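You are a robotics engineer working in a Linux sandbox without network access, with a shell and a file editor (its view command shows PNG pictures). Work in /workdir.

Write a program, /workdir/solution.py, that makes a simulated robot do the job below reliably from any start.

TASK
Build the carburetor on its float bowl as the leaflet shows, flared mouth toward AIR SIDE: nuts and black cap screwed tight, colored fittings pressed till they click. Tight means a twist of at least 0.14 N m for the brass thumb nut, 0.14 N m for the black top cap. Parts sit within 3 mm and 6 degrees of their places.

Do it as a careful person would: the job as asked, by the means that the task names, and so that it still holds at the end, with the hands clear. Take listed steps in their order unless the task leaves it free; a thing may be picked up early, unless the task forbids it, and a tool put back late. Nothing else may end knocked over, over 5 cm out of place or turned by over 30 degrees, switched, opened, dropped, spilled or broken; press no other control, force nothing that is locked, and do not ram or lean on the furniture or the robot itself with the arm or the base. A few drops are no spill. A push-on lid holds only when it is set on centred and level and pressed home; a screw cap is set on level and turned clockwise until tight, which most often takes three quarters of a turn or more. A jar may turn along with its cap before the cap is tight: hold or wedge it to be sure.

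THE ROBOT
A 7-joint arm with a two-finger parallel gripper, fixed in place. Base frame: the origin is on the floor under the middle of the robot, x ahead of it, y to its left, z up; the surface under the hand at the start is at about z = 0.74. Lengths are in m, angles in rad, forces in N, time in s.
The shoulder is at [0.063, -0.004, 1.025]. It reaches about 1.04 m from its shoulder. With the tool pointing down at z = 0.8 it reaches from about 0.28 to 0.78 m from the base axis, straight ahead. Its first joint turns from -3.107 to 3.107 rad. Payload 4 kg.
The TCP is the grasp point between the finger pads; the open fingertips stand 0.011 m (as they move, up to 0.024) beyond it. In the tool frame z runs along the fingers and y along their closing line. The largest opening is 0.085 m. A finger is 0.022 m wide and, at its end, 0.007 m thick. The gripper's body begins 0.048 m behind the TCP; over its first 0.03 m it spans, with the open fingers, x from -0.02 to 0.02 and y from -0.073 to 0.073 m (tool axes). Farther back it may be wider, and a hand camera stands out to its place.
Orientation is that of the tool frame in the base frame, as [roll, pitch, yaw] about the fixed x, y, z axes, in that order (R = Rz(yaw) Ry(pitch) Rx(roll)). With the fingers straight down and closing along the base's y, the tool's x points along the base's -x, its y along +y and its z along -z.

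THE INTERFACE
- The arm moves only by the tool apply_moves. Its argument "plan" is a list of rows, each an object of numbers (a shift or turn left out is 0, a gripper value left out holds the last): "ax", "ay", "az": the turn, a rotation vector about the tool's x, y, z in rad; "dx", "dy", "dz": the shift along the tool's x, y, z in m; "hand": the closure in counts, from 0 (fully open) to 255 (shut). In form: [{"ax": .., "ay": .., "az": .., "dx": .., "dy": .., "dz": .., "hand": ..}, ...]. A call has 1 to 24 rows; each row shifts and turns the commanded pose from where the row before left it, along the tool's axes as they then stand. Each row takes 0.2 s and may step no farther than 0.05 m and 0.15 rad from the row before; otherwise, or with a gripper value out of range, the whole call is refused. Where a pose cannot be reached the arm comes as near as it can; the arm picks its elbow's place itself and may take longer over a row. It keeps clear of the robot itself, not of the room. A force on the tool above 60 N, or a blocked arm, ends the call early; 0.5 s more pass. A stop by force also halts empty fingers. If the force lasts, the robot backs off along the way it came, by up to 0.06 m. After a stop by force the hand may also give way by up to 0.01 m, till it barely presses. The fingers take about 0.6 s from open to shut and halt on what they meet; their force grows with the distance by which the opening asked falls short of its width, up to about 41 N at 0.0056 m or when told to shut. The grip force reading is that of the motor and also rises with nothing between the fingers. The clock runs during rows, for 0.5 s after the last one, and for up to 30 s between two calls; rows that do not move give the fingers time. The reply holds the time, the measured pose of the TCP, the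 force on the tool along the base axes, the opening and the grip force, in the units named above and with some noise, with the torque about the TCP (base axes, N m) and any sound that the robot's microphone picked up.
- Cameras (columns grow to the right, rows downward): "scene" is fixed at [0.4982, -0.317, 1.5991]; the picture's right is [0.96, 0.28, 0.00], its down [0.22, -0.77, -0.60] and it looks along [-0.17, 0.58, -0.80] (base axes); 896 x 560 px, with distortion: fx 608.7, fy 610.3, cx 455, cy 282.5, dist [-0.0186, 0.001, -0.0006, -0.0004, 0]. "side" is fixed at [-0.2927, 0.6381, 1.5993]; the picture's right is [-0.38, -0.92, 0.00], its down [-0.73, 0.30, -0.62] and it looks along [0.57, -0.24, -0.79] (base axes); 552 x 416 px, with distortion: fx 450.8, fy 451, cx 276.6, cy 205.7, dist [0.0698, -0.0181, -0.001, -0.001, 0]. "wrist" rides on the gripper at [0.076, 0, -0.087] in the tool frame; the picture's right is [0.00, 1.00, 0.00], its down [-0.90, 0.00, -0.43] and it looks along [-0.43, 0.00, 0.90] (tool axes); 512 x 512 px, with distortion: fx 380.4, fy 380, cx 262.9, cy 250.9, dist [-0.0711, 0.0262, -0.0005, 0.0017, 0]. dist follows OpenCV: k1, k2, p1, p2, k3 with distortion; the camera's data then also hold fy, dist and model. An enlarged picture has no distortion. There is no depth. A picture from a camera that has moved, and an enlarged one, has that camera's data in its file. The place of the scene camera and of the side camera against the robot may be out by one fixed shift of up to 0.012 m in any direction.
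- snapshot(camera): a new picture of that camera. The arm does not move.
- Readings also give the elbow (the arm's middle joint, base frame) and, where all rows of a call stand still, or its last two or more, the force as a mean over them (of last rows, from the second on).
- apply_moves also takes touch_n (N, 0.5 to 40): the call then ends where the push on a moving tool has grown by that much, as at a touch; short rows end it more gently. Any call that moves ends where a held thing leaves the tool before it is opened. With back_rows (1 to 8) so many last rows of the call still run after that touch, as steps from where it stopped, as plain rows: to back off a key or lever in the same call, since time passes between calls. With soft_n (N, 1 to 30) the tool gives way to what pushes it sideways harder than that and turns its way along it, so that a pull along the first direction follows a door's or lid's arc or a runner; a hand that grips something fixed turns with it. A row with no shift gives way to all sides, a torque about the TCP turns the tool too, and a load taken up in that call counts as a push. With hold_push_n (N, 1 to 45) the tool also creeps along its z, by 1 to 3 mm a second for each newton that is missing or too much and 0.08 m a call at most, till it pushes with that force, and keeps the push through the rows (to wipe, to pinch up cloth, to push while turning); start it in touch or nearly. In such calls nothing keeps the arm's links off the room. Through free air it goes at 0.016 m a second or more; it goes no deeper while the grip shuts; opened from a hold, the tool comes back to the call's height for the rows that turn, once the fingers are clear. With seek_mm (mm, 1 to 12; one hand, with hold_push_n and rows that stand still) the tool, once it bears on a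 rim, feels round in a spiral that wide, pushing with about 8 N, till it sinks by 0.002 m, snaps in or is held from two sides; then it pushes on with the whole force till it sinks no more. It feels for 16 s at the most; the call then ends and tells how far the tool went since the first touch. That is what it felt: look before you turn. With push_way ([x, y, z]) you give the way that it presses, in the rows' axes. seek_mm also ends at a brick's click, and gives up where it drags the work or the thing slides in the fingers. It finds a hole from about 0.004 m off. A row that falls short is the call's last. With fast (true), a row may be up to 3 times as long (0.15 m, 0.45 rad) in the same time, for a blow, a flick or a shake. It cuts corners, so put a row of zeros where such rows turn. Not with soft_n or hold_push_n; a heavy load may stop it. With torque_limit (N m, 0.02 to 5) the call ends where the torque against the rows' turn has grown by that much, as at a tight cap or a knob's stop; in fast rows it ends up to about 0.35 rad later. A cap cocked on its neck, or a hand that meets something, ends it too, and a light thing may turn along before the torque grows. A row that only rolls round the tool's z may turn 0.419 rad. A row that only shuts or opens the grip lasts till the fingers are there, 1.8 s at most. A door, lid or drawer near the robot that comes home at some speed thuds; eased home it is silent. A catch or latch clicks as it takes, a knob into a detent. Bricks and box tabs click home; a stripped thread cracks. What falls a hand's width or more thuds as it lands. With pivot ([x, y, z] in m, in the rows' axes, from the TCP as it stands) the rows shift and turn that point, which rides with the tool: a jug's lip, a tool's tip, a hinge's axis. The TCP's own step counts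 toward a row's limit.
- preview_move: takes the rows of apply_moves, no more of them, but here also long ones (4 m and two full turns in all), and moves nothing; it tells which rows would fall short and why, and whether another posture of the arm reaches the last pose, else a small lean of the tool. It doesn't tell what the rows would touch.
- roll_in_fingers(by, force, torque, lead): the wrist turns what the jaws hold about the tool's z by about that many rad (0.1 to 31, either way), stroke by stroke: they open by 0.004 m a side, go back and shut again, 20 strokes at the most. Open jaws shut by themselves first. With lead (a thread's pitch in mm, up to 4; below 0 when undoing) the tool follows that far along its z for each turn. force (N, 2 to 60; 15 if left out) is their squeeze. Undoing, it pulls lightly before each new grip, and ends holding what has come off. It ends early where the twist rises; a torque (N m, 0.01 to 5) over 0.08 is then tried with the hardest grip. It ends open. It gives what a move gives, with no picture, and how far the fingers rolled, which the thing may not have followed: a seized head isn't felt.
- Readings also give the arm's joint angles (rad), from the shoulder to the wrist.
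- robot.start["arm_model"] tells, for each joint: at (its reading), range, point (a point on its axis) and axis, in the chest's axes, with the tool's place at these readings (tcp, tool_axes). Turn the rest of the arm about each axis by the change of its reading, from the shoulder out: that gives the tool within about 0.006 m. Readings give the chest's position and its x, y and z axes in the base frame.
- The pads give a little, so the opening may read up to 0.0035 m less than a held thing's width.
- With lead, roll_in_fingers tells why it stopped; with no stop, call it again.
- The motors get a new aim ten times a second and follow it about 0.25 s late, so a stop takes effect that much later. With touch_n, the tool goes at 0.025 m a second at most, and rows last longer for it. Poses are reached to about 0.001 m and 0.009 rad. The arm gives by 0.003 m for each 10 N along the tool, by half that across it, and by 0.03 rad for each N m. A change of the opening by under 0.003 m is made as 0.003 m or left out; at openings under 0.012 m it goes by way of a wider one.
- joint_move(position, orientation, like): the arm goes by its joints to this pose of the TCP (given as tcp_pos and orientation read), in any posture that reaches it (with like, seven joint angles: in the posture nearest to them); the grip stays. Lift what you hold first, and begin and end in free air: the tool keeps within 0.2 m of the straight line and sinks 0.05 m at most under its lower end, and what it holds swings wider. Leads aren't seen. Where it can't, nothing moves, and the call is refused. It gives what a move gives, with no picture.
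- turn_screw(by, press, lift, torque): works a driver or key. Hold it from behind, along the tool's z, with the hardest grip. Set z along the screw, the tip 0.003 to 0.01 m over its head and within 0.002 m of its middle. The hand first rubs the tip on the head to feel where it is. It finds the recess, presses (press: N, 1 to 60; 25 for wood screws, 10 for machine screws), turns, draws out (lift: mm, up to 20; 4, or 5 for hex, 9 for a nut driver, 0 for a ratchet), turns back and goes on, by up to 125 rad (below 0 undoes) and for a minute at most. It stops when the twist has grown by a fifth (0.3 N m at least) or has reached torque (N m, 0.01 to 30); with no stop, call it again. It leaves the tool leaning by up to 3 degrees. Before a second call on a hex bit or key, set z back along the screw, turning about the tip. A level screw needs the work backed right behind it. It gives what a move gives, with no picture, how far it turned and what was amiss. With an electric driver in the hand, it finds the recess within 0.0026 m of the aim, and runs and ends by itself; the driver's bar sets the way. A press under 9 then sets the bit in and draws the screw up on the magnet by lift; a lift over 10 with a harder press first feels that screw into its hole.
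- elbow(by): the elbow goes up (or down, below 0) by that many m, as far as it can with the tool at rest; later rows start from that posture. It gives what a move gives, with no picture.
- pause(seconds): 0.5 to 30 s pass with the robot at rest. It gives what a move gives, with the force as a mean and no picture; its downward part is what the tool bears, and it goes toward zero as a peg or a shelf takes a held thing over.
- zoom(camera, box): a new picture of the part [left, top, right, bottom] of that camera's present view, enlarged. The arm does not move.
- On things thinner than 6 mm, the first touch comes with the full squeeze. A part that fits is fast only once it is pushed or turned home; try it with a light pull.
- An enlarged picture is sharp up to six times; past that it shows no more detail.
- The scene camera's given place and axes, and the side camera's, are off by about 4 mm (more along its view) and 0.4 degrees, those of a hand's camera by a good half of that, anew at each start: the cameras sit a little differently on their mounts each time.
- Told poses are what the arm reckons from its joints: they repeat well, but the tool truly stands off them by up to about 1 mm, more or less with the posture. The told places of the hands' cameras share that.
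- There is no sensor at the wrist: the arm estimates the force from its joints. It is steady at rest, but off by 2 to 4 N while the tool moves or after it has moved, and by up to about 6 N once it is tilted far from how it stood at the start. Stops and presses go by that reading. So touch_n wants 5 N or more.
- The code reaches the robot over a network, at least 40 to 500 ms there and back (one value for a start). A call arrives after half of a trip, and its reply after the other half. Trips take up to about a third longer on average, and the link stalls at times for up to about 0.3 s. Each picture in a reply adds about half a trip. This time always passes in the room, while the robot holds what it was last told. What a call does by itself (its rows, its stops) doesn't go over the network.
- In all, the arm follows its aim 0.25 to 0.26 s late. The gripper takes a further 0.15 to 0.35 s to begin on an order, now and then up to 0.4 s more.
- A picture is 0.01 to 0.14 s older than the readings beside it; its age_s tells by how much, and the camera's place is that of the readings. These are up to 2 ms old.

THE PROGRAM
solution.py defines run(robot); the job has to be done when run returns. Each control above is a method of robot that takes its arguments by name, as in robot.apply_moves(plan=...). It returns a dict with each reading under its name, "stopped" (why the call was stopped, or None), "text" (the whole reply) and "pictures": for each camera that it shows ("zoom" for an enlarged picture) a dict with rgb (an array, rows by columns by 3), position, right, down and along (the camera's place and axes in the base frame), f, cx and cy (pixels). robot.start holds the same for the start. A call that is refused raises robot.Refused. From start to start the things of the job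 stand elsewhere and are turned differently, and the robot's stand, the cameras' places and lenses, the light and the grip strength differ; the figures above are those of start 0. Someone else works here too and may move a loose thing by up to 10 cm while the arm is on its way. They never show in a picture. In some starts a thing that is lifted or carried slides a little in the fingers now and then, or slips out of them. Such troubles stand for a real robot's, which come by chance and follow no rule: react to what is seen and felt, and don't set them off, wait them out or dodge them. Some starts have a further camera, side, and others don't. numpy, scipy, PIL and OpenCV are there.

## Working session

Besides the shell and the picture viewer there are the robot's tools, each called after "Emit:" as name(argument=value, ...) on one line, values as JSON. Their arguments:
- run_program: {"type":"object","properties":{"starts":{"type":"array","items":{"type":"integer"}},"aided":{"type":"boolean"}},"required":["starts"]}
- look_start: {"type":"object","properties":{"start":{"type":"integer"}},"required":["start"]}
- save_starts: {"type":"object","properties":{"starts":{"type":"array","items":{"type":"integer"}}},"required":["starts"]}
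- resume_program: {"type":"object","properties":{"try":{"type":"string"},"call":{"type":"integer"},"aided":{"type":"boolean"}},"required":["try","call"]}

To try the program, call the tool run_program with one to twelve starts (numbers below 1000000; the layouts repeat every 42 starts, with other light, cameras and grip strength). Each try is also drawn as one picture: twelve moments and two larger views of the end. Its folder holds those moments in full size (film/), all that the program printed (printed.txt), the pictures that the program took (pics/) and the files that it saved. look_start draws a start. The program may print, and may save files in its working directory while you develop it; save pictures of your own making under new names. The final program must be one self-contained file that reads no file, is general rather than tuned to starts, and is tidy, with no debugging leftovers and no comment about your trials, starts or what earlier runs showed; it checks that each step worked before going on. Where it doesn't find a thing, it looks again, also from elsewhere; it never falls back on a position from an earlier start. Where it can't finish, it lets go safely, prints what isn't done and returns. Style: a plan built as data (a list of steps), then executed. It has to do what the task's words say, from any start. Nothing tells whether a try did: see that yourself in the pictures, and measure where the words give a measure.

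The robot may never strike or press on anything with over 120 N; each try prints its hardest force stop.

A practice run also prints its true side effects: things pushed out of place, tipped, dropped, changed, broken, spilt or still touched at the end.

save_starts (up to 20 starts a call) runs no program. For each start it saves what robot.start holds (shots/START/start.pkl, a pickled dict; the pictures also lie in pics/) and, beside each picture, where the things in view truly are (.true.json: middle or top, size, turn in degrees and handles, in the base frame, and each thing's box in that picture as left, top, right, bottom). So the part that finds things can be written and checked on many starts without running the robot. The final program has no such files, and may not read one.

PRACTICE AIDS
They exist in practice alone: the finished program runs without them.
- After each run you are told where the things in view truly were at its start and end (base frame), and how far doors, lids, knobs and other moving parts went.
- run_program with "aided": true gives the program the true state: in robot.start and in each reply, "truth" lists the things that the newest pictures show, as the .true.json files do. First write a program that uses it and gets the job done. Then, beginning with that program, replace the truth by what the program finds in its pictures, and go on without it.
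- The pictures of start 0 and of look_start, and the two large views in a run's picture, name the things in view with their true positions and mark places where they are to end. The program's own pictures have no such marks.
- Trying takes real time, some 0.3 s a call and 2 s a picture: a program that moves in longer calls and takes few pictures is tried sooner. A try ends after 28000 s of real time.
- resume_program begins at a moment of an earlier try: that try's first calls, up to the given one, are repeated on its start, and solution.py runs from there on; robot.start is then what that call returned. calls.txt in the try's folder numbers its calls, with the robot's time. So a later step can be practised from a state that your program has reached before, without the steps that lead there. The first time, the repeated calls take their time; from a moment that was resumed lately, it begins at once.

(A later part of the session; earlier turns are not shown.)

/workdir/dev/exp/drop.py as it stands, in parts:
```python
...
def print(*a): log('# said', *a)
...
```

```bash
cd /workdir; grep -B22 "^cv2.error" runs/068_start222/log.txt | grep File | head -12 | cut -c1-120; echo == 229 cap; sed -n '/== 12/,$p' runs/068_start229/log.txt | grep -E "^#|REFUSED" | tail -n 42 | cut -c1-150 | grep -v perched;  echo == 209 cap; sed -n '/== 12/,$p' runs/068_start209/log.txt | grep -E "^#" | sed -n '/DROP/,$p' | cut -c1-150 | awk '!/perched/ || ++n<5' | head -30
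```

```text
  File "solution.py", line 2034, in do
  File "solution.py", line 1717, in find
  File "solution.py", line 1676, in examine
  File "solution.py", line 1682, in examine_perched
  File "solution.py", line 944, in perches
  File "solution.py", line 897, in __init__
  File "solution.py", line 714, in patch
== 229 cap
# grasp (0, -105, 1.0, 6, 0) 0
# confirm 0.97 [ 0.   1.5 -0.3]
# confirm 0.90 [ 0.3  0.2 -0.1]
# off [-0.1  0.4 -0.4]
# hold 0.92 [-0.   0.3  0.4  0.   0.7 -0.1]
#   err [ 0.9 -0.6  3.8] tilt 152/152 !!
  - joint_move REFUSED it found no way there; nothing moved [-1.1  1.3 -0.   0.3 -0.5  1.9 -2.9] [-0.8  0.9 -0.   1.5  1.3  0.8  1.4]
# hold 0.98 [-0.   0.3  1.1  0.   0.2 -0.1]
#   err [ 2.6 -4.8 -0.2] tilt 90/90 !!
# hold 0.96 [-0.1  0.3  1.2  0.   0.2 -0.1]
#   err [ 2.4 -4.9 -0.2] tilt 90/90 !!
# over 1.86
# examine black top cap [(0.69, 0.88, -0.0), (0.23, 0.33, -0.0), (0.17, 0.27, -0.0), (0.13, 0.23, 0.0), (0.11, 0.21, 1.0)]
# grasp (0, -60, 16.0, 2.5, 0) 0
# confirm 0.91 [-0.7  0.8 -0.1]
# confirm 0.89 [ 0.2 -0.3  0.1]
# off [ 0.2 -0.1  0.2]
# hold 0.92 [ 0.1  0.3  0.   0.1 -0.1  0.1]
#   err [ 2.  -3.2 -0.5] tilt 90/90 !!
  - joint_move REFUSED it found no way there; nothing moved [-0.5  1.2 -0.   1.2  0.9  1.5 -2.5] [-0.7  0.7  0.   1.9  1.4  0.3  1.7]
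# hold 0.87 [ 0.3  0.3 -0.   0.1 -0.4  0.2]
#   err [ 0.2  0.9 -0. ] tilt 0/0 
# hold 0.84 [ 0.2  0.3 -0.   0.1 -0.5  0.1]
#   err [-0.8  1.1 -0.3] tilt 0/0 
# over 0.75
# said black cap on the tower: no free way for the hand
# trouble no free way for the hand
# said black cap on the tower: no free way for the hand
# trouble no free way for the hand
# said black cap on the tower: no free way for the hand
# trouble no free way for the hand
# said black cap on the tower: no free way for the hand
# trouble no free way for the hand
# said black cap on the tower: no free way for the hand
# trouble no free way for the hand
# said black cap on the tower: no free way for the hand
# trouble no free way for the hand
# said black cap on the tower: no free way for the hand
# trouble no free way for the hand
# RESULT FAILED black cap on the tower the black top cap could not be mounted
# truth yellow vent cap [  0.5 -36.8] z [106, 131] tilt 0 yaw -103 bowl -90
# said Stopped: the black top cap could not be mounted. Not done: black cap on the tower; red boot on the cap.
== 209 cap
# DROP black top cap f 0.02 height 75 at [210.  51.]
# landed black top cap [167. 150.] from drop 108.0 z [-2, 56] tilt 90
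# said black cap on the tower: the black top cap slipped out of the fingers
# trouble the black top cap slipped out of the fingers
# examine black top cap [(0.08, 0.29, -0.0), (0.03, 0.13, 1.0), (0.02, 0.13, 1.0), (0.0, 0.13, -0.0)]
# perched 0.04 0.19 0.27 8.71
# perched 0.04 0.20 0.25 6.34
# perched 0.03 0.17 0.17 6.15
# perched 0.04 0.18 0.25 6.39
# examine black top cap [(0.1, 0.17, 1.0), (0.09, 0.15, 0.0), (0.08, 0.14, -0.0), (0.06, 0.11, -0.0), (0.04, 0.06, -0.0)]
# examine black top cap [(0.12, 0.2, 0.0), (0.11, 0.19, 1.0), (0.08, 0.14, -0.0), (0.07, 0.12, 0.0), (0.06, 0.1, 0.0)]
# examine black top cap [(0.07, 0.24, -0.0), (0.05, 0.18, 1.0), (0.04, 0.17, -0.0), (0.03, 0.14, -0.0), (0.03, 0.14, -0.0)]
# examine black top cap [(0.04, 0.14, 1.0), (0.04, 0.12, 0.0), (0.03, 0.16, -0.0), (0.01, 0.11, -0.0), (0.01, 0.07, 0.0)]
# examine black top cap [(0.03, 0.21, 0.0), (0.03, 0.15, 1.0), (0.03, 0.1, 0.0), (0.03, 0.09, -0.0), (0.01, 0.11, 0.0)]
# RESULT FAILED black cap on the tower the black top cap was not found
# truth yellow vent cap [ -0.3 -37.8] z [106, 131] tilt 0 yaw 91 bowl -45
# said Stopped: the black top cap was not found. Not done: black cap on the tower; red boot on the cap.
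```

```bash
cd /workdir; echo == 215 choke; sed -n '/== 7/,/== 8/p' runs/068_start215/log.txt | sed -n '/DROP/,$p' | grep -E "^#" | grep -v said | cut -c1-150 | head -30; echo == 215 vent;  sed -n '/== 8/,/== 9/p' runs/068_start215/log.txt | sed -n '/DROP/,$p' | grep -E "^# (trouble|grasp|check|RESULT|landed)" | cut -c1-120 | head -24; echo == 215 slide;  sed -n '/== 9/,/== 10/p' runs/068_start215/log.txt | grep -E "^# (trouble|grasp|examine|DROP|landed)" | cut -c1-150 | tail -n 22
```

```text
== 215 choke
# DROP blue choke plunger f 0.51 height 92 at [148. -52.]
# landed blue choke plunger [ 55. -63.] from drop 94.0 z [-2, 19] tilt 92
# trouble the blue choke plunger slipped out of the fingers
# examine blue choke plunger [(0.68, 0.94, -0.0), (0.68, 0.94, -0.0), (0.15, 0.42, -1.0), (0.05, 0.41, -0.0), (0.04, 0.34, -0.0)]
# grasp () 0.01
# confirm 0.99 [ 0.1 -0.  -0. ]
# confirm 0.97 [ 0.1  0.  -0. ]
# off [ 0.3  0.4 19.6]
# trouble the fingers did not get round the blue choke plunger
# examine blue choke plunger [(0.68, 0.98, -0.0), (0.67, 0.98, -0.0), (0.04, 0.39, -0.0), (0.04, 0.36, -0.0), (0.03, 0.25, -1.0)]
# grasp () 0.01
# confirm 0.99 [0.1 0.3 0. ]
# confirm 0.98 [ 0.1 -0.   0. ]
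# off [ 0.1 -0.1 19.8]
# trouble the fingers did not get round the blue choke plunger
# examine blue choke plunger [(0.67, 0.98, -0.0), (0.67, 0.98, -0.0), (0.08, 0.26, -1.0), (0.04, 0.37, -0.0), (0.04, 0.34, -0.0)]
# grasp () 0.01
# confirm 0.98 [0.3 0.3 0. ]
# confirm 0.98 [ 0.  -0.3 -0. ]
# off [-0.1  0.1 19.5]
# trouble the fingers did not get round the blue choke plunger
# examine blue choke plunger [(0.67, 0.97, -0.0), (0.66, 0.97, -0.0), (0.04, 0.36, -0.0), (0.04, 0.33, -0.0), (0.03, 0.24, -1.0)]
# grasp () 0.01
# confirm 0.97 [-0.   0.1 -0. ]
# confirm 0.99 [0.3 0.2 0. ]
# off [ 0.9  0.5 19.9]
# trouble the fingers did not get round the blue choke plunger
# examine blue choke plunger [(0.67, 0.98, -0.0), (0.67, 0.97, -0.0), (0.09, 0.26, -1.0), (0.04, 0.36, -0.0), (0.04, 0.33, -0.0)]
# grasp () 0.01
# confirm 0.99 [0.  0.2 0. ]
== 215 vent
# landed yellow vent cap [352. 205.] from drop 254.0 z [0, 21] tilt 83
# trouble the yellow vent cap slipped out of the fingers
# grasp (0, 120, 10.5, 6, 0) 0
# trouble the yellow vent cap is no longer at its place
# grasp (0, 90, 27.0, 6, 0) 0
# trouble the fingers did not get round the yellow vent cap
# grasp (0, 90, 27.0, 6, 0) 0
# trouble the fingers did not get round the yellow vent cap
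# grasp (0, 90, 27.0, 6, 0) 0
# trouble the fingers did not get round the yellow vent cap
# grasp (0, 90, 27.0, 6, 0) 0
# trouble the fingers did not get round the yellow vent cap
# grasp (0, 90, 27.0, 6, 0) 0
# trouble the fingers did not get round the yellow vent cap
# grasp (0, 90, 27.0, 6, 0) 0
# trouble the fingers did not get round the yellow vent cap
# RESULT FAILED yellow vent in the front boss the yellow vent cap could not be mounted
== 215 slide
# examine throttle slide [(0.33, 0.43, -0.0), (0.33, 0.43, -0.0), (0.11, 0.15, -1.0), (0.08, 0.1, 1.0), (0.07, 0.1, 0.0)]
# examine throttle slide [(0.34, 0.44, -0.0), (0.33, 0.43, -0.0), (0.32, 0.42, -0.0), (0.32, 0.42, -0.0), (0.31, 0.4, -0.0)]
# examine throttle slide [(0.29, 0.38, 0.0), (0.21, 0.28, 0.0), (0.11, 0.15, -1.0), (0.07, 0.1, 1.0), (0.07, 0.1, 1.0)]
# examine throttle slide [(0.3, 0.4, -0.0), (0.28, 0.38, -0.0), (0.21, 0.28, 0.0), (0.2, 0.27, -0.0), (0.2, 0.27, 0.0)]
# examine throttle slide [(0.22, 0.29, -0.0), (0.18, 0.23, 0.0), (0.1, 0.15, -1.0), (0.09, 0.12, 1.0), (0.05, 0.07, 1.0)]
# examine throttle slide [(0.25, 0.33, -0.0), (0.23, 0.31, -0.0), (0.23, 0.31, -0.0), (0.22, 0.29, -0.0), (0.22, 0.29, -0.0)]
# examine throttle slide [(0.13, 0.3, 0.0), (0.12, 0.27, 0.0), (0.1, 0.22, -0.0), (0.08, 0.18, 0.0), (0.06, 0.15, -1.0)]
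# examine throttle slide [(0.13, 0.3, 0.0), (0.12, 0.27, 0.0), (0.1, 0.23, 0.0), (0.1, 0.22, 0.0), (0.09, 0.2, 0.0)]
# examine throttle slide [(0.08, 0.28, 0.0), (0.08, 0.26, 0.0), (0.08, 0.15, -1.0), (0.07, 0.18, 0.0), (0.07, 0.17, 0.0)]
# examine throttle slide [(0.09, 0.3, 0.0), (0.09, 0.3, 0.0), (0.09, 0.29, -0.0), (0.08, 0.28, -0.0), (0.08, 0.27, 0.0)]
# examine throttle slide [(0.18, 0.27, -0.0), (0.15, 0.23, -0.0), (0.07, 0.17, -1.0), (0.05, 0.12, 1.0), (0.05, 0.12, -1.0)]
# examine throttle slide [(0.22, 0.35, -0.0), (0.22, 0.35, -0.0), (0.22, 0.33, -0.0), (0.21, 0.32, 0.0), (0.2, 0.31, -0.0)]
# examine throttle slide [(0.02, 0.12, 0.0), (0.01, 0.11, -0.0), (0.01, 0.08, -1.0), (0.0, 0.12, -1.0), (0.0, 0.07, 1.0)]
# examine throttle slide [(0.02, 0.14, 0.0), (0.02, 0.14, 0.0), (0.02, 0.13, 0.0), (0.01, 0.12, 0.0), (0.01, 0.12, 0.0)]
# examine throttle slide [(0.34, 0.54, 0.0), (0.33, 0.53, -0.0), (0.11, 0.18, 1.0), (0.11, 0.17, -1.0), (0.04, 0.18, -1.0)]
# examine throttle slide [(0.35, 0.55, 0.0), (0.35, 0.55, 0.0), (0.34, 0.54, 0.0), (0.33, 0.53, 0.0), (0.33, 0.52, 0.0)]
# examine throttle slide [(0.17, 0.31, 0.0), (0.16, 0.29, 0.0), (0.12, 0.17, -1.0), (0.11, 0.17, 1.0), (0.08, 0.13, -1.0)]
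# examine throttle slide [(0.18, 0.33, -0.0), (0.18, 0.32, 0.0), (0.17, 0.3, 0.0), (0.16, 0.3, -0.0), (0.16, 0.29, -0.0)]
# examine throttle slide [(0.01, 0.32, 0.0), (0.01, 0.3, -0.0), (0.01, 0.19, -0.0), (0.01, 0.18, -0.0), (0.01, 0.15, 1.0)]
# examine throttle slide [(0.01, 0.2, -0.0), (0.01, 0.19, -0.0), (0.01, 0.19, 0.0), (0.01, 0.18, -0.0), (0.01, 0.18, -0.0)]
# examine throttle slide [(0.01, 0.27, 0.0), (0.01, 0.21, 0.0), (0.01, 0.13, -1.0), (0.0, 0.09, 1.0), (0.0, 0.07, -1.0)]
# examine throttle slide [(0.02, 0.32, 0.0), (0.02, 0.31, 0.0), (0.02, 0.25, 0.0), (0.02, 0.25, -0.0), (0.02, 0.24, -0.0)]
```

```bash
cd /workdir; python3 - <<'E'
import cv2, glob, numpy as np
out=[]
for s in (209,215,229):
    fs=sorted(glob.glob('runs/068_start%d/film/*'%s)); print(s,[f.split('/')[-1] for f in fs][-4:])
    im=cv2.imread('runs/068_start%d/film.png'%s); out.append(im[600:1000,:640])
cv2.imwrite('dev/a.png',np.hstack(out))
E
sed -n '/== 12/,$p' runs/068_start229/log.txt | grep -B14 -m1 "no free way" | cut -c1-140;  sed -n '/== 7/,/== 8/p' runs/068_start215/log.txt | grep -A12 -m1 "grasp () " | cut -c1-140; sed -n '/== 8/,/== 9/p' runs/068_start215/log.txt | grep -A14 -m1 "grasp (0, 90, 27" | cut -c1-140;  sed -n '/== 9/,/== 10/p' runs/068_start215/log.txt | grep -E "^# (DROP|landed)"; sed -n 1,150p dev/src/30_arm.py | sed -n '/^def hand_shape/,/^class Arm/p'
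```

```text
209 ['08_2760s.png', '09_3224s.png', '10_3769s.png', '11_4078s.png']
215 ['08_4762s.png', '09_5628s.png', '10_6374s.png', '11_7249s.png']
229 ['08_1523s.png', '09_2054s.png', '10_2541s.png', '11_2966s.png']
  - joint_move REFUSED it found no way there; nothing moved [-0.5  1.2 -0.   1.2  0.9  1.5 -2.5] [-0.7  0.7  0.   1.9  1.4  0.3  1.7]
  1201 apply {'n': 24} z=58.5 F=[ 0.4 -1.1  1.5] tz=0.000 w=47.5 g=17  
  1202 apply {'n': 24} z=41.5 F=[ 2.1 -0.1  1.2] tz=0.030 w=47.5 g=16  
  1203 apply {'n': 5} z=39.2 F=[2.6 0.1 2. ] tz=-0.180 w=47.5 g=17  
# hold 0.87 [ 0.3  0.3 -0.   0.1 -0.4  0.2]
#   err [ 0.2  0.9 -0. ] tilt 0/0 
  1205 apply {'n': 3} z=28.3 F=[ 1.7 -0.1  1.5] tz=-0.030 w=47.5 g=16  
# hold 0.84 [ 0.2  0.3 -0.   0.1 -0.5  0.1]
#   err [-0.8  1.1 -0.3] tilt 0/0 
  1207 apply {'n': 1} z=26.1 F=[ 2.6 -2.2  1.7] tz=-0.310 w=47.5 g=16  
  1208 apply {'touch_n': 6, 'n': 3} z=24.9 F=[2.5 0.1 5.9] tz=-0.250 w=47.5 g=17  
# over 0.75
  1209 apply {'n': 1, 'hand': 88} z=24.9 F=[ 2.9 -0.8  1.6] tz=-0.240 w=55.9 g=0  
  1210 apply {'n': 6} z=45.0 F=[ 3.2 -1.   0.6] tz=-0.160 w=55.9 g=0  
# said black cap on the tower: no free way for the hand
# grasp () 0.01
  136 apply {'n': 1, 'hand': 141} z=99.9 F=[ 1.4  0.2 -0.7] tz=0.010 w=37.5 g=0  
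  137 joint {} z=92.0 F=[-0.1  0.7  0.1] tz=-0.030 w=37.5 g=0  
# confirm 0.99 [ 0.1 -0.  -0. ]
  139 apply {'n': 2} z=65.4 F=[ 0.9 -0.5  1.6] tz=-0.040 w=37.5 g=0  
  140 apply {'touch_n': 6, 'n': 14} z=46.3 F=[0.4 1.3 1.9] tz=0.180 w=38.1 g=0 stopped in row 9: TOUCH 
  141 apply {'touch_n': 6, 'n': 7} z=46.4 F=[0.5 1.  0.6] tz=0.020 w=37.5 g=0 stopped in row 3: TOUCH 
# confirm 0.97 [ 0.1  0.  -0. ]
# off [ 0.3  0.4 19.6]
# said blue choke in the rear boss: the fingers did not get round the blue choke plunger
# trouble the fingers did not get round the blue choke plunger
  143 apply {'n': 5} z=91.5 F=[ 1.4  0.8 -1.6] tz=-0.040 w=37.5 g=0  
  144 joint {} z=100.5 F=[-0.6  0.1 -0.9] tz=0.190 w=37.5 g=0  
# grasp (0, 90, 27.0, 6, 0) 0
  646 apply {'n': 1, 'hand': 171} z=196.9 F=[-0.5  2.9 -2.8] tz=-0.270 w=27.9 g=0  
  647 joint {} z=242.3 F=[-1.   2.7 -2.3] tz=-0.220 w=27.9 g=0  
  648 joint {} z=243.8 F=[ 0.   1.1 -2.2] tz=-0.060 w=27.9 g=0  
  649 joint {} z=91.1 F=[ 0.6  0.3 -0.6] tz=0.110 w=27.9 g=0  
# confirm 0.59 [0.2 0.  0. ]
  651 apply {'n': 2} z=66.0 F=[-0.4  0.4  0.3] tz=0.010 w=27.9 g=0  
  652 apply {'touch_n': 6, 'n': 13} z=48.3 F=[0.1 1.3 0.6] tz=-0.080 w=27.9 g=0 stopped in row 8: TOUCH 
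  653 apply {'touch_n': 6, 'n': 8} z=48.3 F=[0.  1.3 0. ] tz=0.030 w=27.9 g=1 stopped in row 3: TOUCH 
# confirm 0.57 [-0.1 -0.4 -0. ]
# off [ 1.2  0.8 21.3]
# said yellow vent in the front boss: the fingers did not get round the yellow vent cap
# trouble the fingers did not get round the yellow vent cap
  655 apply {'n': 5} z=93.0 F=[-0.3  1.  -2.3] tz=-0.010 w=27.9 g=0  
  656 joint {} z=100.2 F=[ 0.2 -0.3 -0.9] tz=-0.130 w=27.9 g=0  
# DROP throttle slide f 0.09 height 108 at [ 212. -183.]
# landed throttle slide [ 179. -209.] from drop 42.0 z [-6, 38] tilt 90
# DROP throttle slide f 0.02 height 74 at [ 180. -208.]
# landed throttle slide [ 184. -196.] from drop 13.0 z [-7, 39] tilt 90
# DROP throttle slide f 0.53 height 188 at [-83.  18.]
# landed throttle slide [-293.   56.] from drop 213.0 z [-7, 39] tilt 90
def hand_shape(opening):
    """Blocks round the fingers, the gripper, its camera and the wrist."""
    half, tip = opening / 2 / MM, fingertip(opening) / MM
    hand = Shape()
    for side in (-1, 1):
        for wide, inner, outer, back, front in ((11, half, half + 7.5, tip - 38, tip),
                                                (8, half, half + 13, tip - 40, tip - 7),
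                                                (14, half, half + 28, tip - 54, tip - 39),
                                                (20, 0, max(63, half + 32), -104, tip - 66),
                                                (20, half, half + 32, tip - 66, tip - 54)):
            hand.block(None, (-wide, side * inner, back), (wide, side * outer, front))
    hand.block(None, (-53, -17, -125), (98, 17, -84))
    hand.block(None, (0, -48, -165), (77, 48, -138))
    for x, y in ((47, 24), (24, 47), (40, 40)):
        hand.block(None, (-x, -y, -360), (x, y, -100))
    return hand


@cache
def releasing_shape(width):
    """The room that the hand needs to hold a part of this width and to let it go."""
    hand = Shape()
    hand.blocks = hand_shape(width).blocks[:10] + hand_shape(width + 7 * MM).blocks
    return hand


def pointing(heading, lean=0.0):
    """The tool pointing down with its camera toward heading and its fingers leaning that way."""
    return spin(Z, heading) @ spin(Y, np.pi - lean) @ spin(Z, np.pi)


def straight(start, goal, step=0.045, turn=0.14):
    """Poses on the straight way from start to goal, without the start."""
    move = untwist(inv(start) @ goal)
    count = 1 + int(max(norm(move[:3]) / step, norm(move[3:]) / turn))
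    return [start @ twist(move * (k + 1) / count) for k in range(count)]


class Arm:
```

View /workdir/dev/a.png

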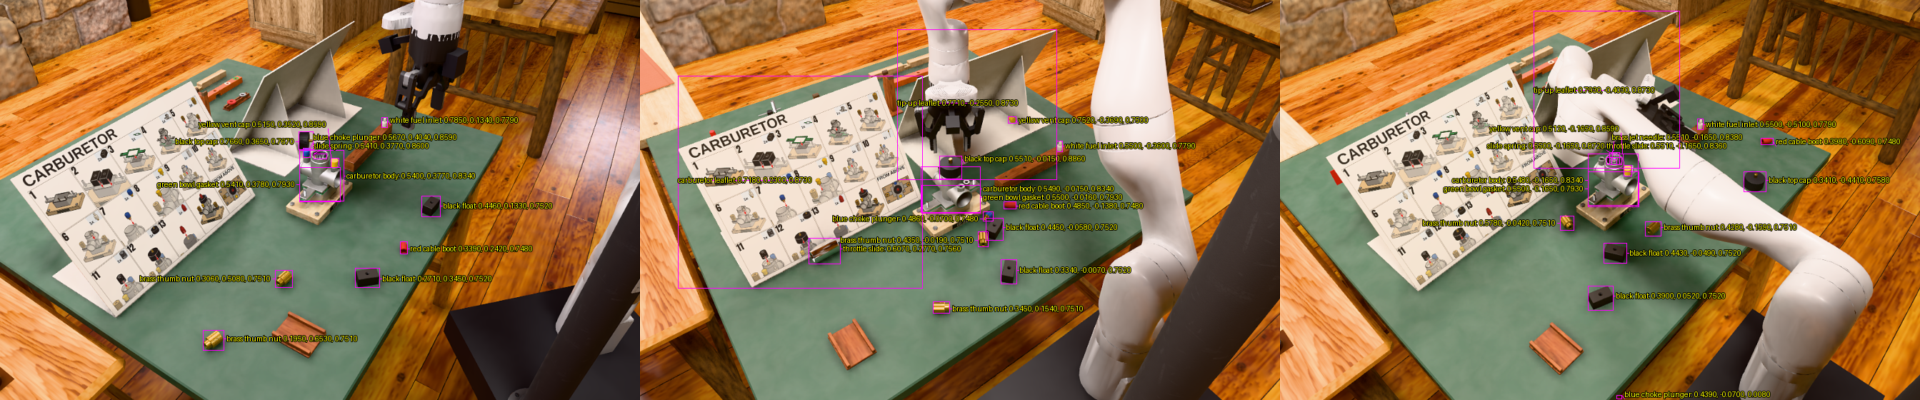

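```bash
cd /workdir; sed -n '/^class Arm/,$p' dev/src/30_arm.py; grep -c REFUSED runs/06[0-8]*/log.txt runs/056*/log.txt | grep -v ":0"; grep -h REFUSED runs/0[56]*/log.txt | cut -c1-170 | tail -n 22
```

```text
class Arm:
    """The robot, with the pose that it was last told (aim) and the pose that it reads (tool)."""

    def __init__(self, robot):
        self.robot = robot
        model = robot.start["arm_model"]
        chest = pose(np.array(robot.start["chest axes"]).T, robot.start["chest position"])
        joints, tcp = put(chest, model["point"]), put(chest, model["tcp"])
        self.shoulder = np.r_[joints[0, :2], joints[1, 2]]
        self.links = norm(np.diff([self.shoulder, joints[3], joints[5], tcp], axis=0))
        self.limits = np.array(model["range"])
        self.sounds = []
        self.read(robot.start)
        self.aim, self.opening = self.tool, WIDEST

    def read(self, reply):
        self.sounds += filter(None, [reply.get("heard")])
        self.tool = pose(Rotation.from_euler("xyz", reply["orientation"]).as_matrix(), reply["tcp_pos"])
        self.joints, self.width, self.pinch = np.array(reply["joint angles"]), reply["gripper_width"], reply["grasp_force"]
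        self.force, self.torque = np.array(reply["ft_force"]), np.array(reply["torque"])
        return reply["stopped"]

    def outward(self, point):
        return heading_of(point - self.shoulder)

    def forward(self, q):
        upper = spin(Z, q[0]) @ spin(Y, q[1])
        fore = upper @ spin(Z, -q[2]) @ spin(Y, q[3])
        tool = fore @ spin(Z, -q[4]) @ spin(Y, q[5]) @ spin(Z, np.pi - q[6])
        return pose(tool, self.shoulder + self.links @ [upper[:, 2], fore[:, 2], tool[:, 2]])

    def solve(self, poses):
        """Joint angles with the elbow up for each pose, and how awkward they are (inf: out of reach)."""
        poses = np.reshape(poses, (-1, 4, 4))
        upper, fore, hand = self.links
        wrist = poses[:, :3, 3] - hand * poses[:, :3, 2] - self.shoulder
        span, out = norm(wrist), unit(wrist)
        q1 = np.arctan2(out[:, 1], out[:, 0])
        q2 = np.arccos(out[:, 2]) - np.arccos(np.clip((upper ** 2 + span ** 2 - fore ** 2) / (2 * upper * span), -1, 1))
        q4 = np.arccos(np.clip((span ** 2 - upper ** 2 - fore ** 2) / (2 * upper * fore), -1, 1))
        rest = (spin(Z, q1) @ spin(Y, q2 + q4)).transpose(0, 2, 1) @ poses[:, :3, :3]
        q5 = -np.arctan2(rest[:, 1, 2], rest[:, 0, 2])
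        q6 = np.arccos(np.clip(rest[:, 2, 2], -1, 1))
        q7 = wrap(np.pi - np.arctan2(rest[:, 2, 1], -rest[:, 2, 0]))
        q = np.stack([q1, q2, 0 * q1, q4, q5, q6, q7], 1)
        room = np.minimum(q - self.limits[:, 0], self.limits[:, 1] - q)
        cost = 2 * (np.maximum(0.7 - room, 0) ** 2).sum(1) + 0.1 * q5 ** 2 + 0.02 * q7 ** 2
        cost[(room.min(1) < 0.1) | (q4 < 0.25) | (q6 < 0.25) | (abs(q5) > 1.7) | (norm(wrist[:, :2]) < 0.17)] = np.inf
        return q, cost

    def swing(self, way):
        """The tool's poses as the arm goes by its joints from where it is through these poses."""
        joints, poses = np.vstack([self.joints, self.solve(way)[0]]), []
        error = (self.aim - self.forward(self.joints))[:3, 3]
        for a, b in zip(joints, joints[1:]):
            shares = np.linspace(0, 1, 3 + int(abs(b - a) @ (40, 40, 20, 30, 15, 15, 7)))[1:]
            poses += [shift(error * (1 - t)) @ self.forward(a + (b - a) * t) for t in shares]
            error = np.zeros(3)
        return poses

    def reaches(self, poses):
        return np.isfinite(self.solve(poses)[1])

    def follow(self, path, **options):
        """Go through the poses; tells why the arm stopped, if it did."""
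        for first in range(0, len(path), 24):
            part = path[first:first + 24]
            rows = [dict(zip(("dx", "dy", "dz", "ax", "ay", "az"), map(float, untwist(inv(a) @ b))))
                    for a, b in zip([self.aim] + part, part)]
            stopped = self.read(self.robot.apply_moves(plan=rows, **options))
            self.aim = part[-1]
            if stopped:
                self.aim = self.tool
                return stopped
        return None

    def slide(self, goal, step=0.02, **options):
        return self.follow(straight(self.aim, goal, step), **options)

    def roll_back(self, goal):
        """Go to a pose near by that lies back round the tool's own axis."""
        angle = (heading_of((inv(goal) @ self.aim)[:3, 0]) + 0.1) % (2 * np.pi) - 0.1
        way = [goal @ turned(Z, turn) for turn in np.linspace(angle, 0, 2 + int(angle / 0.4))]
        return self.follow(straight(self.aim, way[0]) + way[1:])

    def go(self, goal):
        """Go by the joints; tells why the arm stopped, if it did."""
        angles, joints = Rotation.from_matrix(goal[:3, :3]).as_euler("xyz").tolist(), self.solve(goal)[0][0].tolist()
        try:
            stopped = self.read(self.robot.joint_move(position=goal[:3, 3].tolist(), orientation=angles, like=joints))
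        except self.robot.Refused:
            way = [self.aim] + self.swing([goal])[1:-1:2] + [goal]
            return self.follow([T for a, b in zip(way, way[1:]) for T in straight(a, b)])
        self.aim = self.tool if stopped else goal
        return stopped

    def jaws(self, opening):
        self.opening = float(np.clip(opening, 0, WIDEST))
        self.read(self.robot.apply_moves(plan=[{"hand": round(255 * (1 - self.opening / WIDEST))}]))
runs/061_start121/log.txt:6
runs/061_start135/log.txt:3
runs/061_start145/log.txt:1
runs/061_start201/log.txt:7
runs/062_start208/log.txt:2
runs/062_start209/log.txt:1
runs/062_start210/log.txt:3
runs/062_start211/log.txt:2
runs/062_start212/log.txt:5
runs/062_start213/log.txt:2
runs/062_start214/log.txt:2
runs/062_start215/log.txt:2
runs/062_start216/log.txt:1
runs/062_start217/log.txt:2
runs/062_start218/log.txt:5
runs/062_start219/log.txt:3
runs/063_start215/log.txt:1
runs/065_start209/log.txt:13
runs/065_start219/log.txt:27
runs/067_start209/log.txt:1
runs/067_start220/log.txt:2
runs/067_start222/log.txt:2
runs/067_start227/log.txt:2
runs/067_start229/log.txt:2
runs/067_start230/log.txt:2
runs/068_start209/log.txt:22
runs/068_start215/log.txt:1
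runs/068_start222/log.txt:4
runs/068_start227/log.txt:1
runs/068_start229/log.txt:4
runs/056_start172/log.txt:2
runs/056_start173/log.txt:1
runs/056_start174/log.txt:2
runs/056_start175/log.txt:4
runs/056_start176/log.txt:4
runs/056_start177/log.txt:3
runs/056_start179/log.txt:3
runs/056_start180/log.txt:1
runs/056_start181/log.txt:3
runs/056_start182/log.txt:5
runs/056_start183/log.txt:6
  - joint_move REFUSED it found no way there; nothing moved [ 1.7  0.2  0.   1.4  0.1  0.8 -0.2] [ 1.2  0.2 -0.   1.5  0.1  0.8 -0.2]
  - joint_move REFUSED it found no way there; nothing moved [ 1.9  0.1  0.   1.5  0.1  1.1 -0.2] [ 1.5  0.2 -0.3  1.4  0.2  0.8 -0.3]
  - joint_move REFUSED it found no way there; nothing moved [ 1.6  0.2  0.   1.5  0.1  1.  -0.2] [ 1.4  0.3 -0.1  1.5  0.2  0.7 -0.2]
  - joint_move REFUSED it found no way there; nothing moved [ 1.7  0.2  0.   1.4  0.1  0.8 -0.2] [ 1.2  0.2 -0.1  1.5  0.1  0.8 -0.2]
  - joint_move REFUSED it found no way there; nothing moved [ 1.9  0.1  0.   1.5  0.1  1.1 -0.2] [ 1.5  0.2 -0.2  1.4  0.2  0.8 -0.3]
  - joint_move REFUSED it found no way there; nothing moved [ 1.6  0.2  0.   1.5  0.1  1.  -0.2] [ 1.4  0.3 -0.   1.5  0.2  0.7 -0.3]
  - joint_move REFUSED it found no way there; nothing moved [ 1.7  0.2  0.   1.4  0.1  0.8 -0.2] [ 1.2  0.2 -0.1  1.5  0.1  0.8 -0.2]
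  - joint_move REFUSED it found no way there; nothing moved [ 1.9  0.1  0.   1.5  0.1  1.1 -0.2] [ 1.5  0.2 -0.3  1.4  0.2  0.8 -0.3]
  - joint_move REFUSED it found no way there; nothing moved [ 1.6  0.2  0.   1.5  0.1  1.  -0.2] [ 1.4  0.3 -0.   1.5  0.2  0.7 -0.2]
  - joint_move REFUSED it found no way there; nothing moved [ 1.7  0.2  0.   1.4  0.1  0.8 -0.2] [ 1.2  0.2 -0.   1.5  0.1  0.8 -0.2]
  - joint_move REFUSED it found no way there; nothing moved [ 1.9  0.1  0.   1.5  0.1  1.1 -0.2] [ 1.5  0.2 -0.3  1.4  0.2  0.8 -0.3]
  - joint_move REFUSED it found no way there; nothing moved [1.7 0.5 0.  1.7 0.2 1.  0.7] [ 1.5  0.4 -0.   2.   0.   0.8 -2.1]
  - joint_move REFUSED it found no way there; nothing moved [-0.3  0.8 -0.   1.5  0.8  1.5 -2.5] [-0.5  0.3 -0.   2.1  1.   0.6  1.9]
  - joint_move REFUSED it found no way there; nothing moved [ 1.6  0.2  0.   1.5  0.1  1.  -0.2] [ 1.4  0.3 -0.   1.5  0.2  0.7 -0.2]
  - joint_move REFUSED it found no way there; nothing moved [ 1.6  0.2  0.   1.5  0.1  1.  -0.2] [ 1.4  0.3 -0.   1.5  0.2  0.7 -0.2]
  - joint_move REFUSED it found no way there; nothing moved [ 1.6  0.2  0.   1.4  0.1  0.8 -0.2] [ 1.1  0.2 -0.1  1.5  0.1  0.8 -0.2]
  - joint_move REFUSED it found no way there; nothing moved [ 1.8  0.1  0.   1.5  0.1  1.1 -0.2] [ 1.5  0.2 -0.2  1.4  0.2  0.8 -0.3]
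  - joint_move REFUSED it found no way there; nothing moved [-1.2 -0.2 -0.   2.3 -0.2  1.2 -1. ] [0.  0.2 0.  2.1 0.1 1.  0.3]
  - joint_move REFUSED it found no way there; nothing moved [-0.4  0.8 -0.   1.5  0.8  1.5 -2.5] [-0.4  0.5 -0.   1.7  0.6  1.2  1. ]
  - joint_move REFUSED it found no way there; nothing moved [-1.5  1.  -0.   1.3 -0.9  1.5  2.4] [-1.   0.5  0.   2.  -0.9  0.8 -1.4]
  - joint_move REFUSED it found no way there; nothing moved [-1.1  1.3 -0.   0.3 -0.5  1.9 -2.9] [-0.8  0.9 -0.   1.5  1.3  0.8  1.4]
  - joint_move REFUSED it found no way there; nothing moved [-0.5  1.2 -0.   1.2  0.9  1.5 -2.5] [-0.7  0.7  0.   1.9  1.4  0.3  1.7]
```

```bash
cd /workdir && ls dev dev/src && wc -l dev/src/*.py && cat dev/src/40_view.py
```

```text
dev:
a.png
a1.py
abc.png
at.py
b.png
b1.py
b2.py
base0.py
blk.sh
bowlfit.pkl
br.sh
c.png
c1.py
c2.py
colours.pkl
cup.pkl
cup.py
cup2.py
cup3.py
cup4.py
cup5.py
cup6.py
d1.py
d2.py
d3.py
d4.py
d5.py
dbg.py
dims.py
dl.py
drops.py
ds.sh
exp
final.py
final_v1.py
final_v2.py
final_v3.py
final_v4.py
final_v5.py
flat.pkl
g1.py
g2.py
g3.py
g4.py
grips.py
h1.py
h2.py
kin0.py
lib.py
ly.pkl
ly.py
ly2.py
mg.py
mk.py
mont.py
o1.txt
o2.txt
ortho.py
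ov.py
p1.py
p2.py
p3.py
pf.py
pf2.py
pf3.py
r1.py
rec_026_start10.pkl
rec_026_start11.pkl
rec_026_start13.pkl
rec_026_start14.pkl
rec_030_start12.pkl
rec_030_start15.pkl
rec_030_start16.pkl
rec_030_start17.pkl
rec_030_start18.pkl
rec_030_start19.pkl
rec_030_start20.pkl
rec_030_start21.pkl
rec_030_start22.pkl
rec_030_start26.pkl
rec_030_start27.pkl
rec_030_start7.pkl
rec_031_start23.pkl
rec_031_start24.pkl
rec_031_start25.pkl
rec_031_start28.pkl
rec_031_start29.pkl
rec_031_start46.pkl
rec_031_start55.pkl
rec_031_start56.pkl
rec_031_start61.pkl
rec_031_start63.pkl
rec_031_start64.pkl
rl.py
s1.py
s2.py
s3.py
s4.py
s5.py
s6.py
s7.py
sheet.py
sheet0.png
sheet1.png
sheet2.png
slips.py
src
src_026
src_040
src_044
src_048
src_053
src_v4
src_v5
stub.py
sub.py
t1.py
t2.py
t3.py
t4.py
t_up.py
tb.py
tones.py
tower.py
tri.py
truth.py
tw.py
tw2.py
v1.py
vis0.py
vt.py
x_ends.py
x_fling.py
x_ledge.py

dev/src:
10_geometry.py
20_shapes.py
25_kinds.py
30_arm.py
40_view.py
50_scene.py
60_planner.py
70_finder.py
80_builder.py
   264 dev/src/10_geometry.py
   123 dev/src/20_shapes.py
   121 dev/src/25_kinds.py
   150 dev/src/30_arm.py
   203 dev/src/40_view.py
   256 dev/src/50_scene.py
   334 dev/src/60_planner.py
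   288 dev/src/70_finder.py
   345 dev/src/80_builder.py
  2084 total


# ----------------------------------------------------------------- pictures

class View:
    """A picture without distortion, with its camera's pose and what the hand hides in it."""

    def __init__(self, picture):
        self.rgb, self.focal, self.centre = picture["rgb"], picture["f"], np.array([picture["cx"], picture["cy"]])
        if picture.get("dist") is not None:
            lens = np.array([[self.focal, 0, picture["cx"]], [0, picture["fy"], picture["cy"]], [0, 0, 1]])
            plain = lens.copy()
            plain[1, 1] = self.focal
            self.rgb = cv2.undistort(self.rgb, lens, np.array(picture["dist"], float), None, plain)
        axes = Rotation.from_matrix(np.array([picture["right"], picture["down"], picture["along"]]).T)
        self.told = self.pose = pose(axes.as_matrix(), picture["position"])
        self.size = np.array(self.rgb.shape[1::-1])
        self.blind, self.tone = np.zeros(self.rgb.shape[:2], np.uint8), np.zeros(3)
        if picture.get("dist") is not None:
            self.blind[~self.rgb.any(2) & ~np.pad(np.ones(self.size[::-1] - 40, bool), 20)] = 1

    @cached_property
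    def smooth(self):
        return cv2.GaussianBlur(self.rgb.astype(np.float32), (0, 0), 0.7)

    @cached_property
    def tint(self):
        """Redness, blueness and lightness of each pixel."""
        red, green, blue = np.log(self.smooth + 10).transpose(2, 0, 1)
        return np.dstack([red - green, blue - green, green])

    @cached_property
    def colours(self):
        """Which pixels can be of which colour, judged against the table's tone."""
        red, blue, light = (self.tint - self.tone).transpose(2, 0, 1)
        mint = (red - 0.3 * light < -0.3) & (blue < 0.1)
        table = (red < 0.1) & (blue < 0.2) & ~mint
        return {"table": table, "mint": mint, "blue": blue > 0.3, "red": (red > 0.95) & (blue > -0.75),
                "teak": (red < 1.05) & (red + 0.15 * np.minimum(blue, 0) > 0.46),
                "brass": (red - 0.1 * np.minimum(blue + 0.3, 0) > 0.15) & (red + 0.1 * blue < 0.48)
                & (blue + 0.3 * (0.5 - light) < -0.05) & (light > -1.1),
                "wood": (red > 0.24) & (red < 0.5) & (blue < 0.08) & (light > -1.1),
                "steel": (red > 0.08) & (red < 0.36) & (blue > -0.15) & (blue < 0.3) & (light > -1),
                "black": (red > 0.08) & (red < 0.55) & (blue + 0.5 * light > -1.7) & (blue < 0.3) & (light < -0.05)
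                & ((blue > -0.1) | (light < -1)),
                "wire": (red > 0.06) & (red < 0.33) & (blue > -0.05) & (blue < 0.3),
                "dusk": red > 0.12, "no paper": table | (red > 0.6) & (light > -0.8)}

    def patch(self, point, radius, count):
        """The part of the picture within radius of a point, count pixels across."""
        part, at = copy(self), self.pixels(point)
        for cached in ("smooth", "tint", "colours"):
            part.__dict__.pop(cached, None)
        scale = count / (2 * radius * self.focal / self.depth(point))
        warp = np.c_[scale * np.eye(2), count / 2 - scale * at]
        rgb = cv2.GaussianBlur(self.rgb, (0, 0), 0.35 / scale) if scale < 0.6 else self.rgb
        part.rgb = cv2.warpAffine(rgb, warp, (count, count), borderMode=cv2.BORDER_REPLICATE)
        part.blind = cv2.warpAffine(self.blind, warp, (count, count), flags=cv2.INTER_NEAREST, borderValue=1)
        part.focal, part.centre, part.size = scale * self.focal, warp @ (*self.centre, 1), np.array([count, count])
        return part

    def depth(self, points):
        return (points - self.pose[:3, 3]) @ self.pose[:3, 2]

    def pixels(self, points):
        seen = put(inv(self.pose), points)
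        return self.focal * seen[..., :2] / np.maximum(seen[..., 2:], 0.005) + self.centre

    def ground(self, pixels, z):
        """Where the rays of these pixels meet the level z."""
        pixels = np.asarray(pixels, float)
        rays = np.concatenate([(pixels - self.centre) / self.focal, np.ones_like(pixels[..., :1])], -1) @ self.pose[:3, :3].T
        return self.pose[:3, 3] + rays * (z - self.pose[2, 3]) / np.minimum(rays[..., 2:], -1e-3)

    def sample(self, layer, pixels, outside=0):
        spot = np.round(pixels).astype(int)
        inside = ((spot >= 2) & (spot < self.size - 2)).all(-1)
        spot = np.clip(spot, 0, self.size - 1)
        return np.where(inside, layer[spot[..., 1], spot[..., 0]], outside)

    def draw(self, shape, T):
        """The shape's picture, as the number of each pixel's colour in shape.colours (0: not there)."""
        layer = np.zeros(self.blind.shape, np.uint8)
        seen = put(inv(self.pose) @ T, shape.corners)
        at = np.round(8 * (self.focal * seen[:, :2] / np.maximum(seen[:, 2:], 0.005) + self.centre)).astype(np.int32)
        for piece, number in sorted(shape.pieces, key=lambda entry: -seen[entry[0], 2].min()):
            if seen[piece, 2].min() > 0.005:
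                cv2.fillConvexPoly(layer, cv2.convexHull(at[piece]), number, shift=3)
        return layer

    def edges_near(self, spots, ways, reach):
        """For each model edge: its normal in the picture, the way to the best edge there, and that edge's weight."""
        at = self.pixels(spots)
        along = unit(self.pixels(spots + 1e-4 * ways) - at)
        normal = along[:, ::-1] * (1, -1)
        reach = max(reach * self.focal / np.median(self.depth(spots)), 2.5)
        gap = max(0.5, reach / 16)
        count = int(reach / gap) + 3
        steps = np.arange(-count, count + 1) * gap
        profile = 0
        for side in (-1.5, 0, 1.5):
            where = ((at + side * along)[:, None] + steps[:, None] * normal[:, None]).astype(np.float32)
            profile = profile + cv2.remap(self.smooth, where, None, cv2.INTER_CUBIC, borderMode=cv2.BORDER_REPLICATE) / 3
        slope = norm(profile[:, 2:] - profile[:, :-2]) / (2 * gap)
        before, peak, after = slope[:, :-2], slope[:, 1:-1], slope[:, 2:]
        merit = ((peak >= before) & (peak > after)) * np.minimum(peak, 25) ** 0.7 * np.exp(-1.4 * (steps[2:-2] / reach) ** 2)
        best = np.arange(len(spots)), merit.argmax(1)
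        between_steps = 0.5 * (before - after)[best] / ((before - 2 * peak + after)[best] - 1e-9)
        way = steps[2:-2][best[1]] + gap * np.clip(between_steps, -1, 1)
        return normal, way, (merit[best] > 0) * np.clip((peak[best] - 1.5) / 6, 0, 1)


def crossing(views, pixels, near):
    """The point that the views show at these pixels; where they leave doubt, the one nearest to the given point."""
    A, b = 0.001 * np.eye(3), 0.001 * near
    for view, pixel in zip(views, pixels):
        ray = unit(view.pose[:3, :3] @ np.r_[(pixel - view.centre) / view.focal, 1])
        across = np.eye(3) - np.outer(ray, ray)
        A, b = A + across, b + across @ view.pose[:3, 3]
    return np.linalg.solve(A, b)


def fit(shape, T, views, slack, axes=np.eye(3), screens=(), reaches=(3, 2, 1.5, 1, 0.7, 0.5, 0.5), mount=None):
    """Move a shape till its edges lie on those in the views.

    slack tells how far it may be off along and about the axes (mm, degrees), and screens are
    (shape, pose) pairs that may hide it. A mount (the camera's error as a twist) is improved too.
    In a single view the apparent size is left free, as it tells too little about the distance.
    Returns the pose and the share of the edges that were met.
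    """
    frame = pose(axes, put(T, shape.middle))
    local, move, met = inv(frame) @ T, np.zeros(6), []
    firm = 1 / np.r_[np.maximum(slack, 1e-3) * np.repeat((MM, DEG), 3), np.repeat((3 * MM, 0.3 * DEG), 3), 0.03] ** 2
    for reach in np.array(reaches) * MM:
        A, b, met = np.diag(firm), -firm * np.r_[move, np.zeros(6) if mount is None else mount, 0], []
        for view in views:
            eye = view.pose[:3, 3]
            spots, ways = shape.edges(put(inv(T), eye))
            spots, ways = put(T, spots), ways @ T[:3, :3].T
            shown = view.sample(view.blind, view.pixels(spots), 1) == 0
            for screen, where in screens:
                shown &= ~screen.hides(put(inv(where), spots), put(inv(where), eye))
            if shown.sum() < 8:
                continue
            spots = spots[shown]
            normal, way, weight = view.edges_near(spots, ways[shown], reach)
            seen = put(inv(view.pose), spots)
            pixel = seen[:, 2] / view.focal
            miss, blur = way * pixel, max(0.3 * MM, 0.8 * np.median(pixel))
            pull = np.c_[normal, -(normal * seen[:, :2]).sum(1) / seen[:, 2]]
            push = pull @ view.pose[:3, :3].T @ axes
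            arms = put(inv(frame), spots)
            J = np.c_[push, np.cross(arms, push), -pull, -np.cross(seen, pull), (arms * push).sum(1) * (len(views) == 1)]
            J[:, 6:12] *= mount is not None
            met += list(weight * (abs(miss) < 1.5 * blur))
            weight = weight / (1 + (miss / max(0.3 * reach, 0.6 * blur)) ** 2) * min(1, 40 / len(spots)) / blur ** 2
            A += J.T @ (J * weight[:, None])
            b += J.T @ (weight * miss)
        step = np.linalg.solve(A, b)
        move += step[:6]
        T = frame @ twist(move) @ local
        if mount is not None:
            mount += step[6:12]
            for view in views:
                view.pose = view.told @ twist(mount)
    return T, np.mean(met) if met else 0.0


class Camera:
    """The camera on the hand."""

    def __init__(self, arm):
        self.arm, self.error, self.tone = arm, np.zeros(6), np.zeros(3)
        self.first = View(arm.robot.start["pictures"]["wrist"])
        self.told, self.count = inv(arm.tool) @ self.first.told, 1

    @property
    def mount(self):
        return self.told @ twist(self.error)

    def gaze(self, point, heading, lean, distance):
        """The tool's pose from which the camera looks at a point."""
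        axes = pointing(heading, lean)
        return pose(axes, point - axes @ put(self.mount, distance * Z))

    def look(self, points=None, margin=8 * MM):
        """A picture of the whole view, or an enlarged one round the points."""
        if points is None:
            view = View(self.arm.robot.snapshot(camera="wrist")["pictures"]["wrist"])
        else:
            self.first.pose = self.arm.tool @ self.mount
            at, size = self.first.pixels(points), self.first.size
            side = np.ptp(at, axis=0).max() + 2 * margin * self.first.focal / self.first.depth(points).mean()
            side = int(np.clip(side, size.min() / 6, size.min()))
            left, top = (int(n) for n in np.clip((at.min(0) + at.max(0) - side) / 2, 0, size - side))
            view = View(self.arm.robot.zoom(camera="wrist", box=[left, top, left + side, top + side])["pictures"]["zoom"])
        self.count += 1
        self.told = self.told @ twist(untwist(inv(self.arm.tool @ self.told) @ view.told) / self.count * (self.count < 20))
        view.pose = view.told @ twist(self.error)
        view.tool = self.arm.aim = self.arm.tool = view.told @ inv(self.told)
        view.blind |= view.draw(hand_shape(self.arm.width), view.tool) > 0
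        view.tone = self.tone
        return view
```

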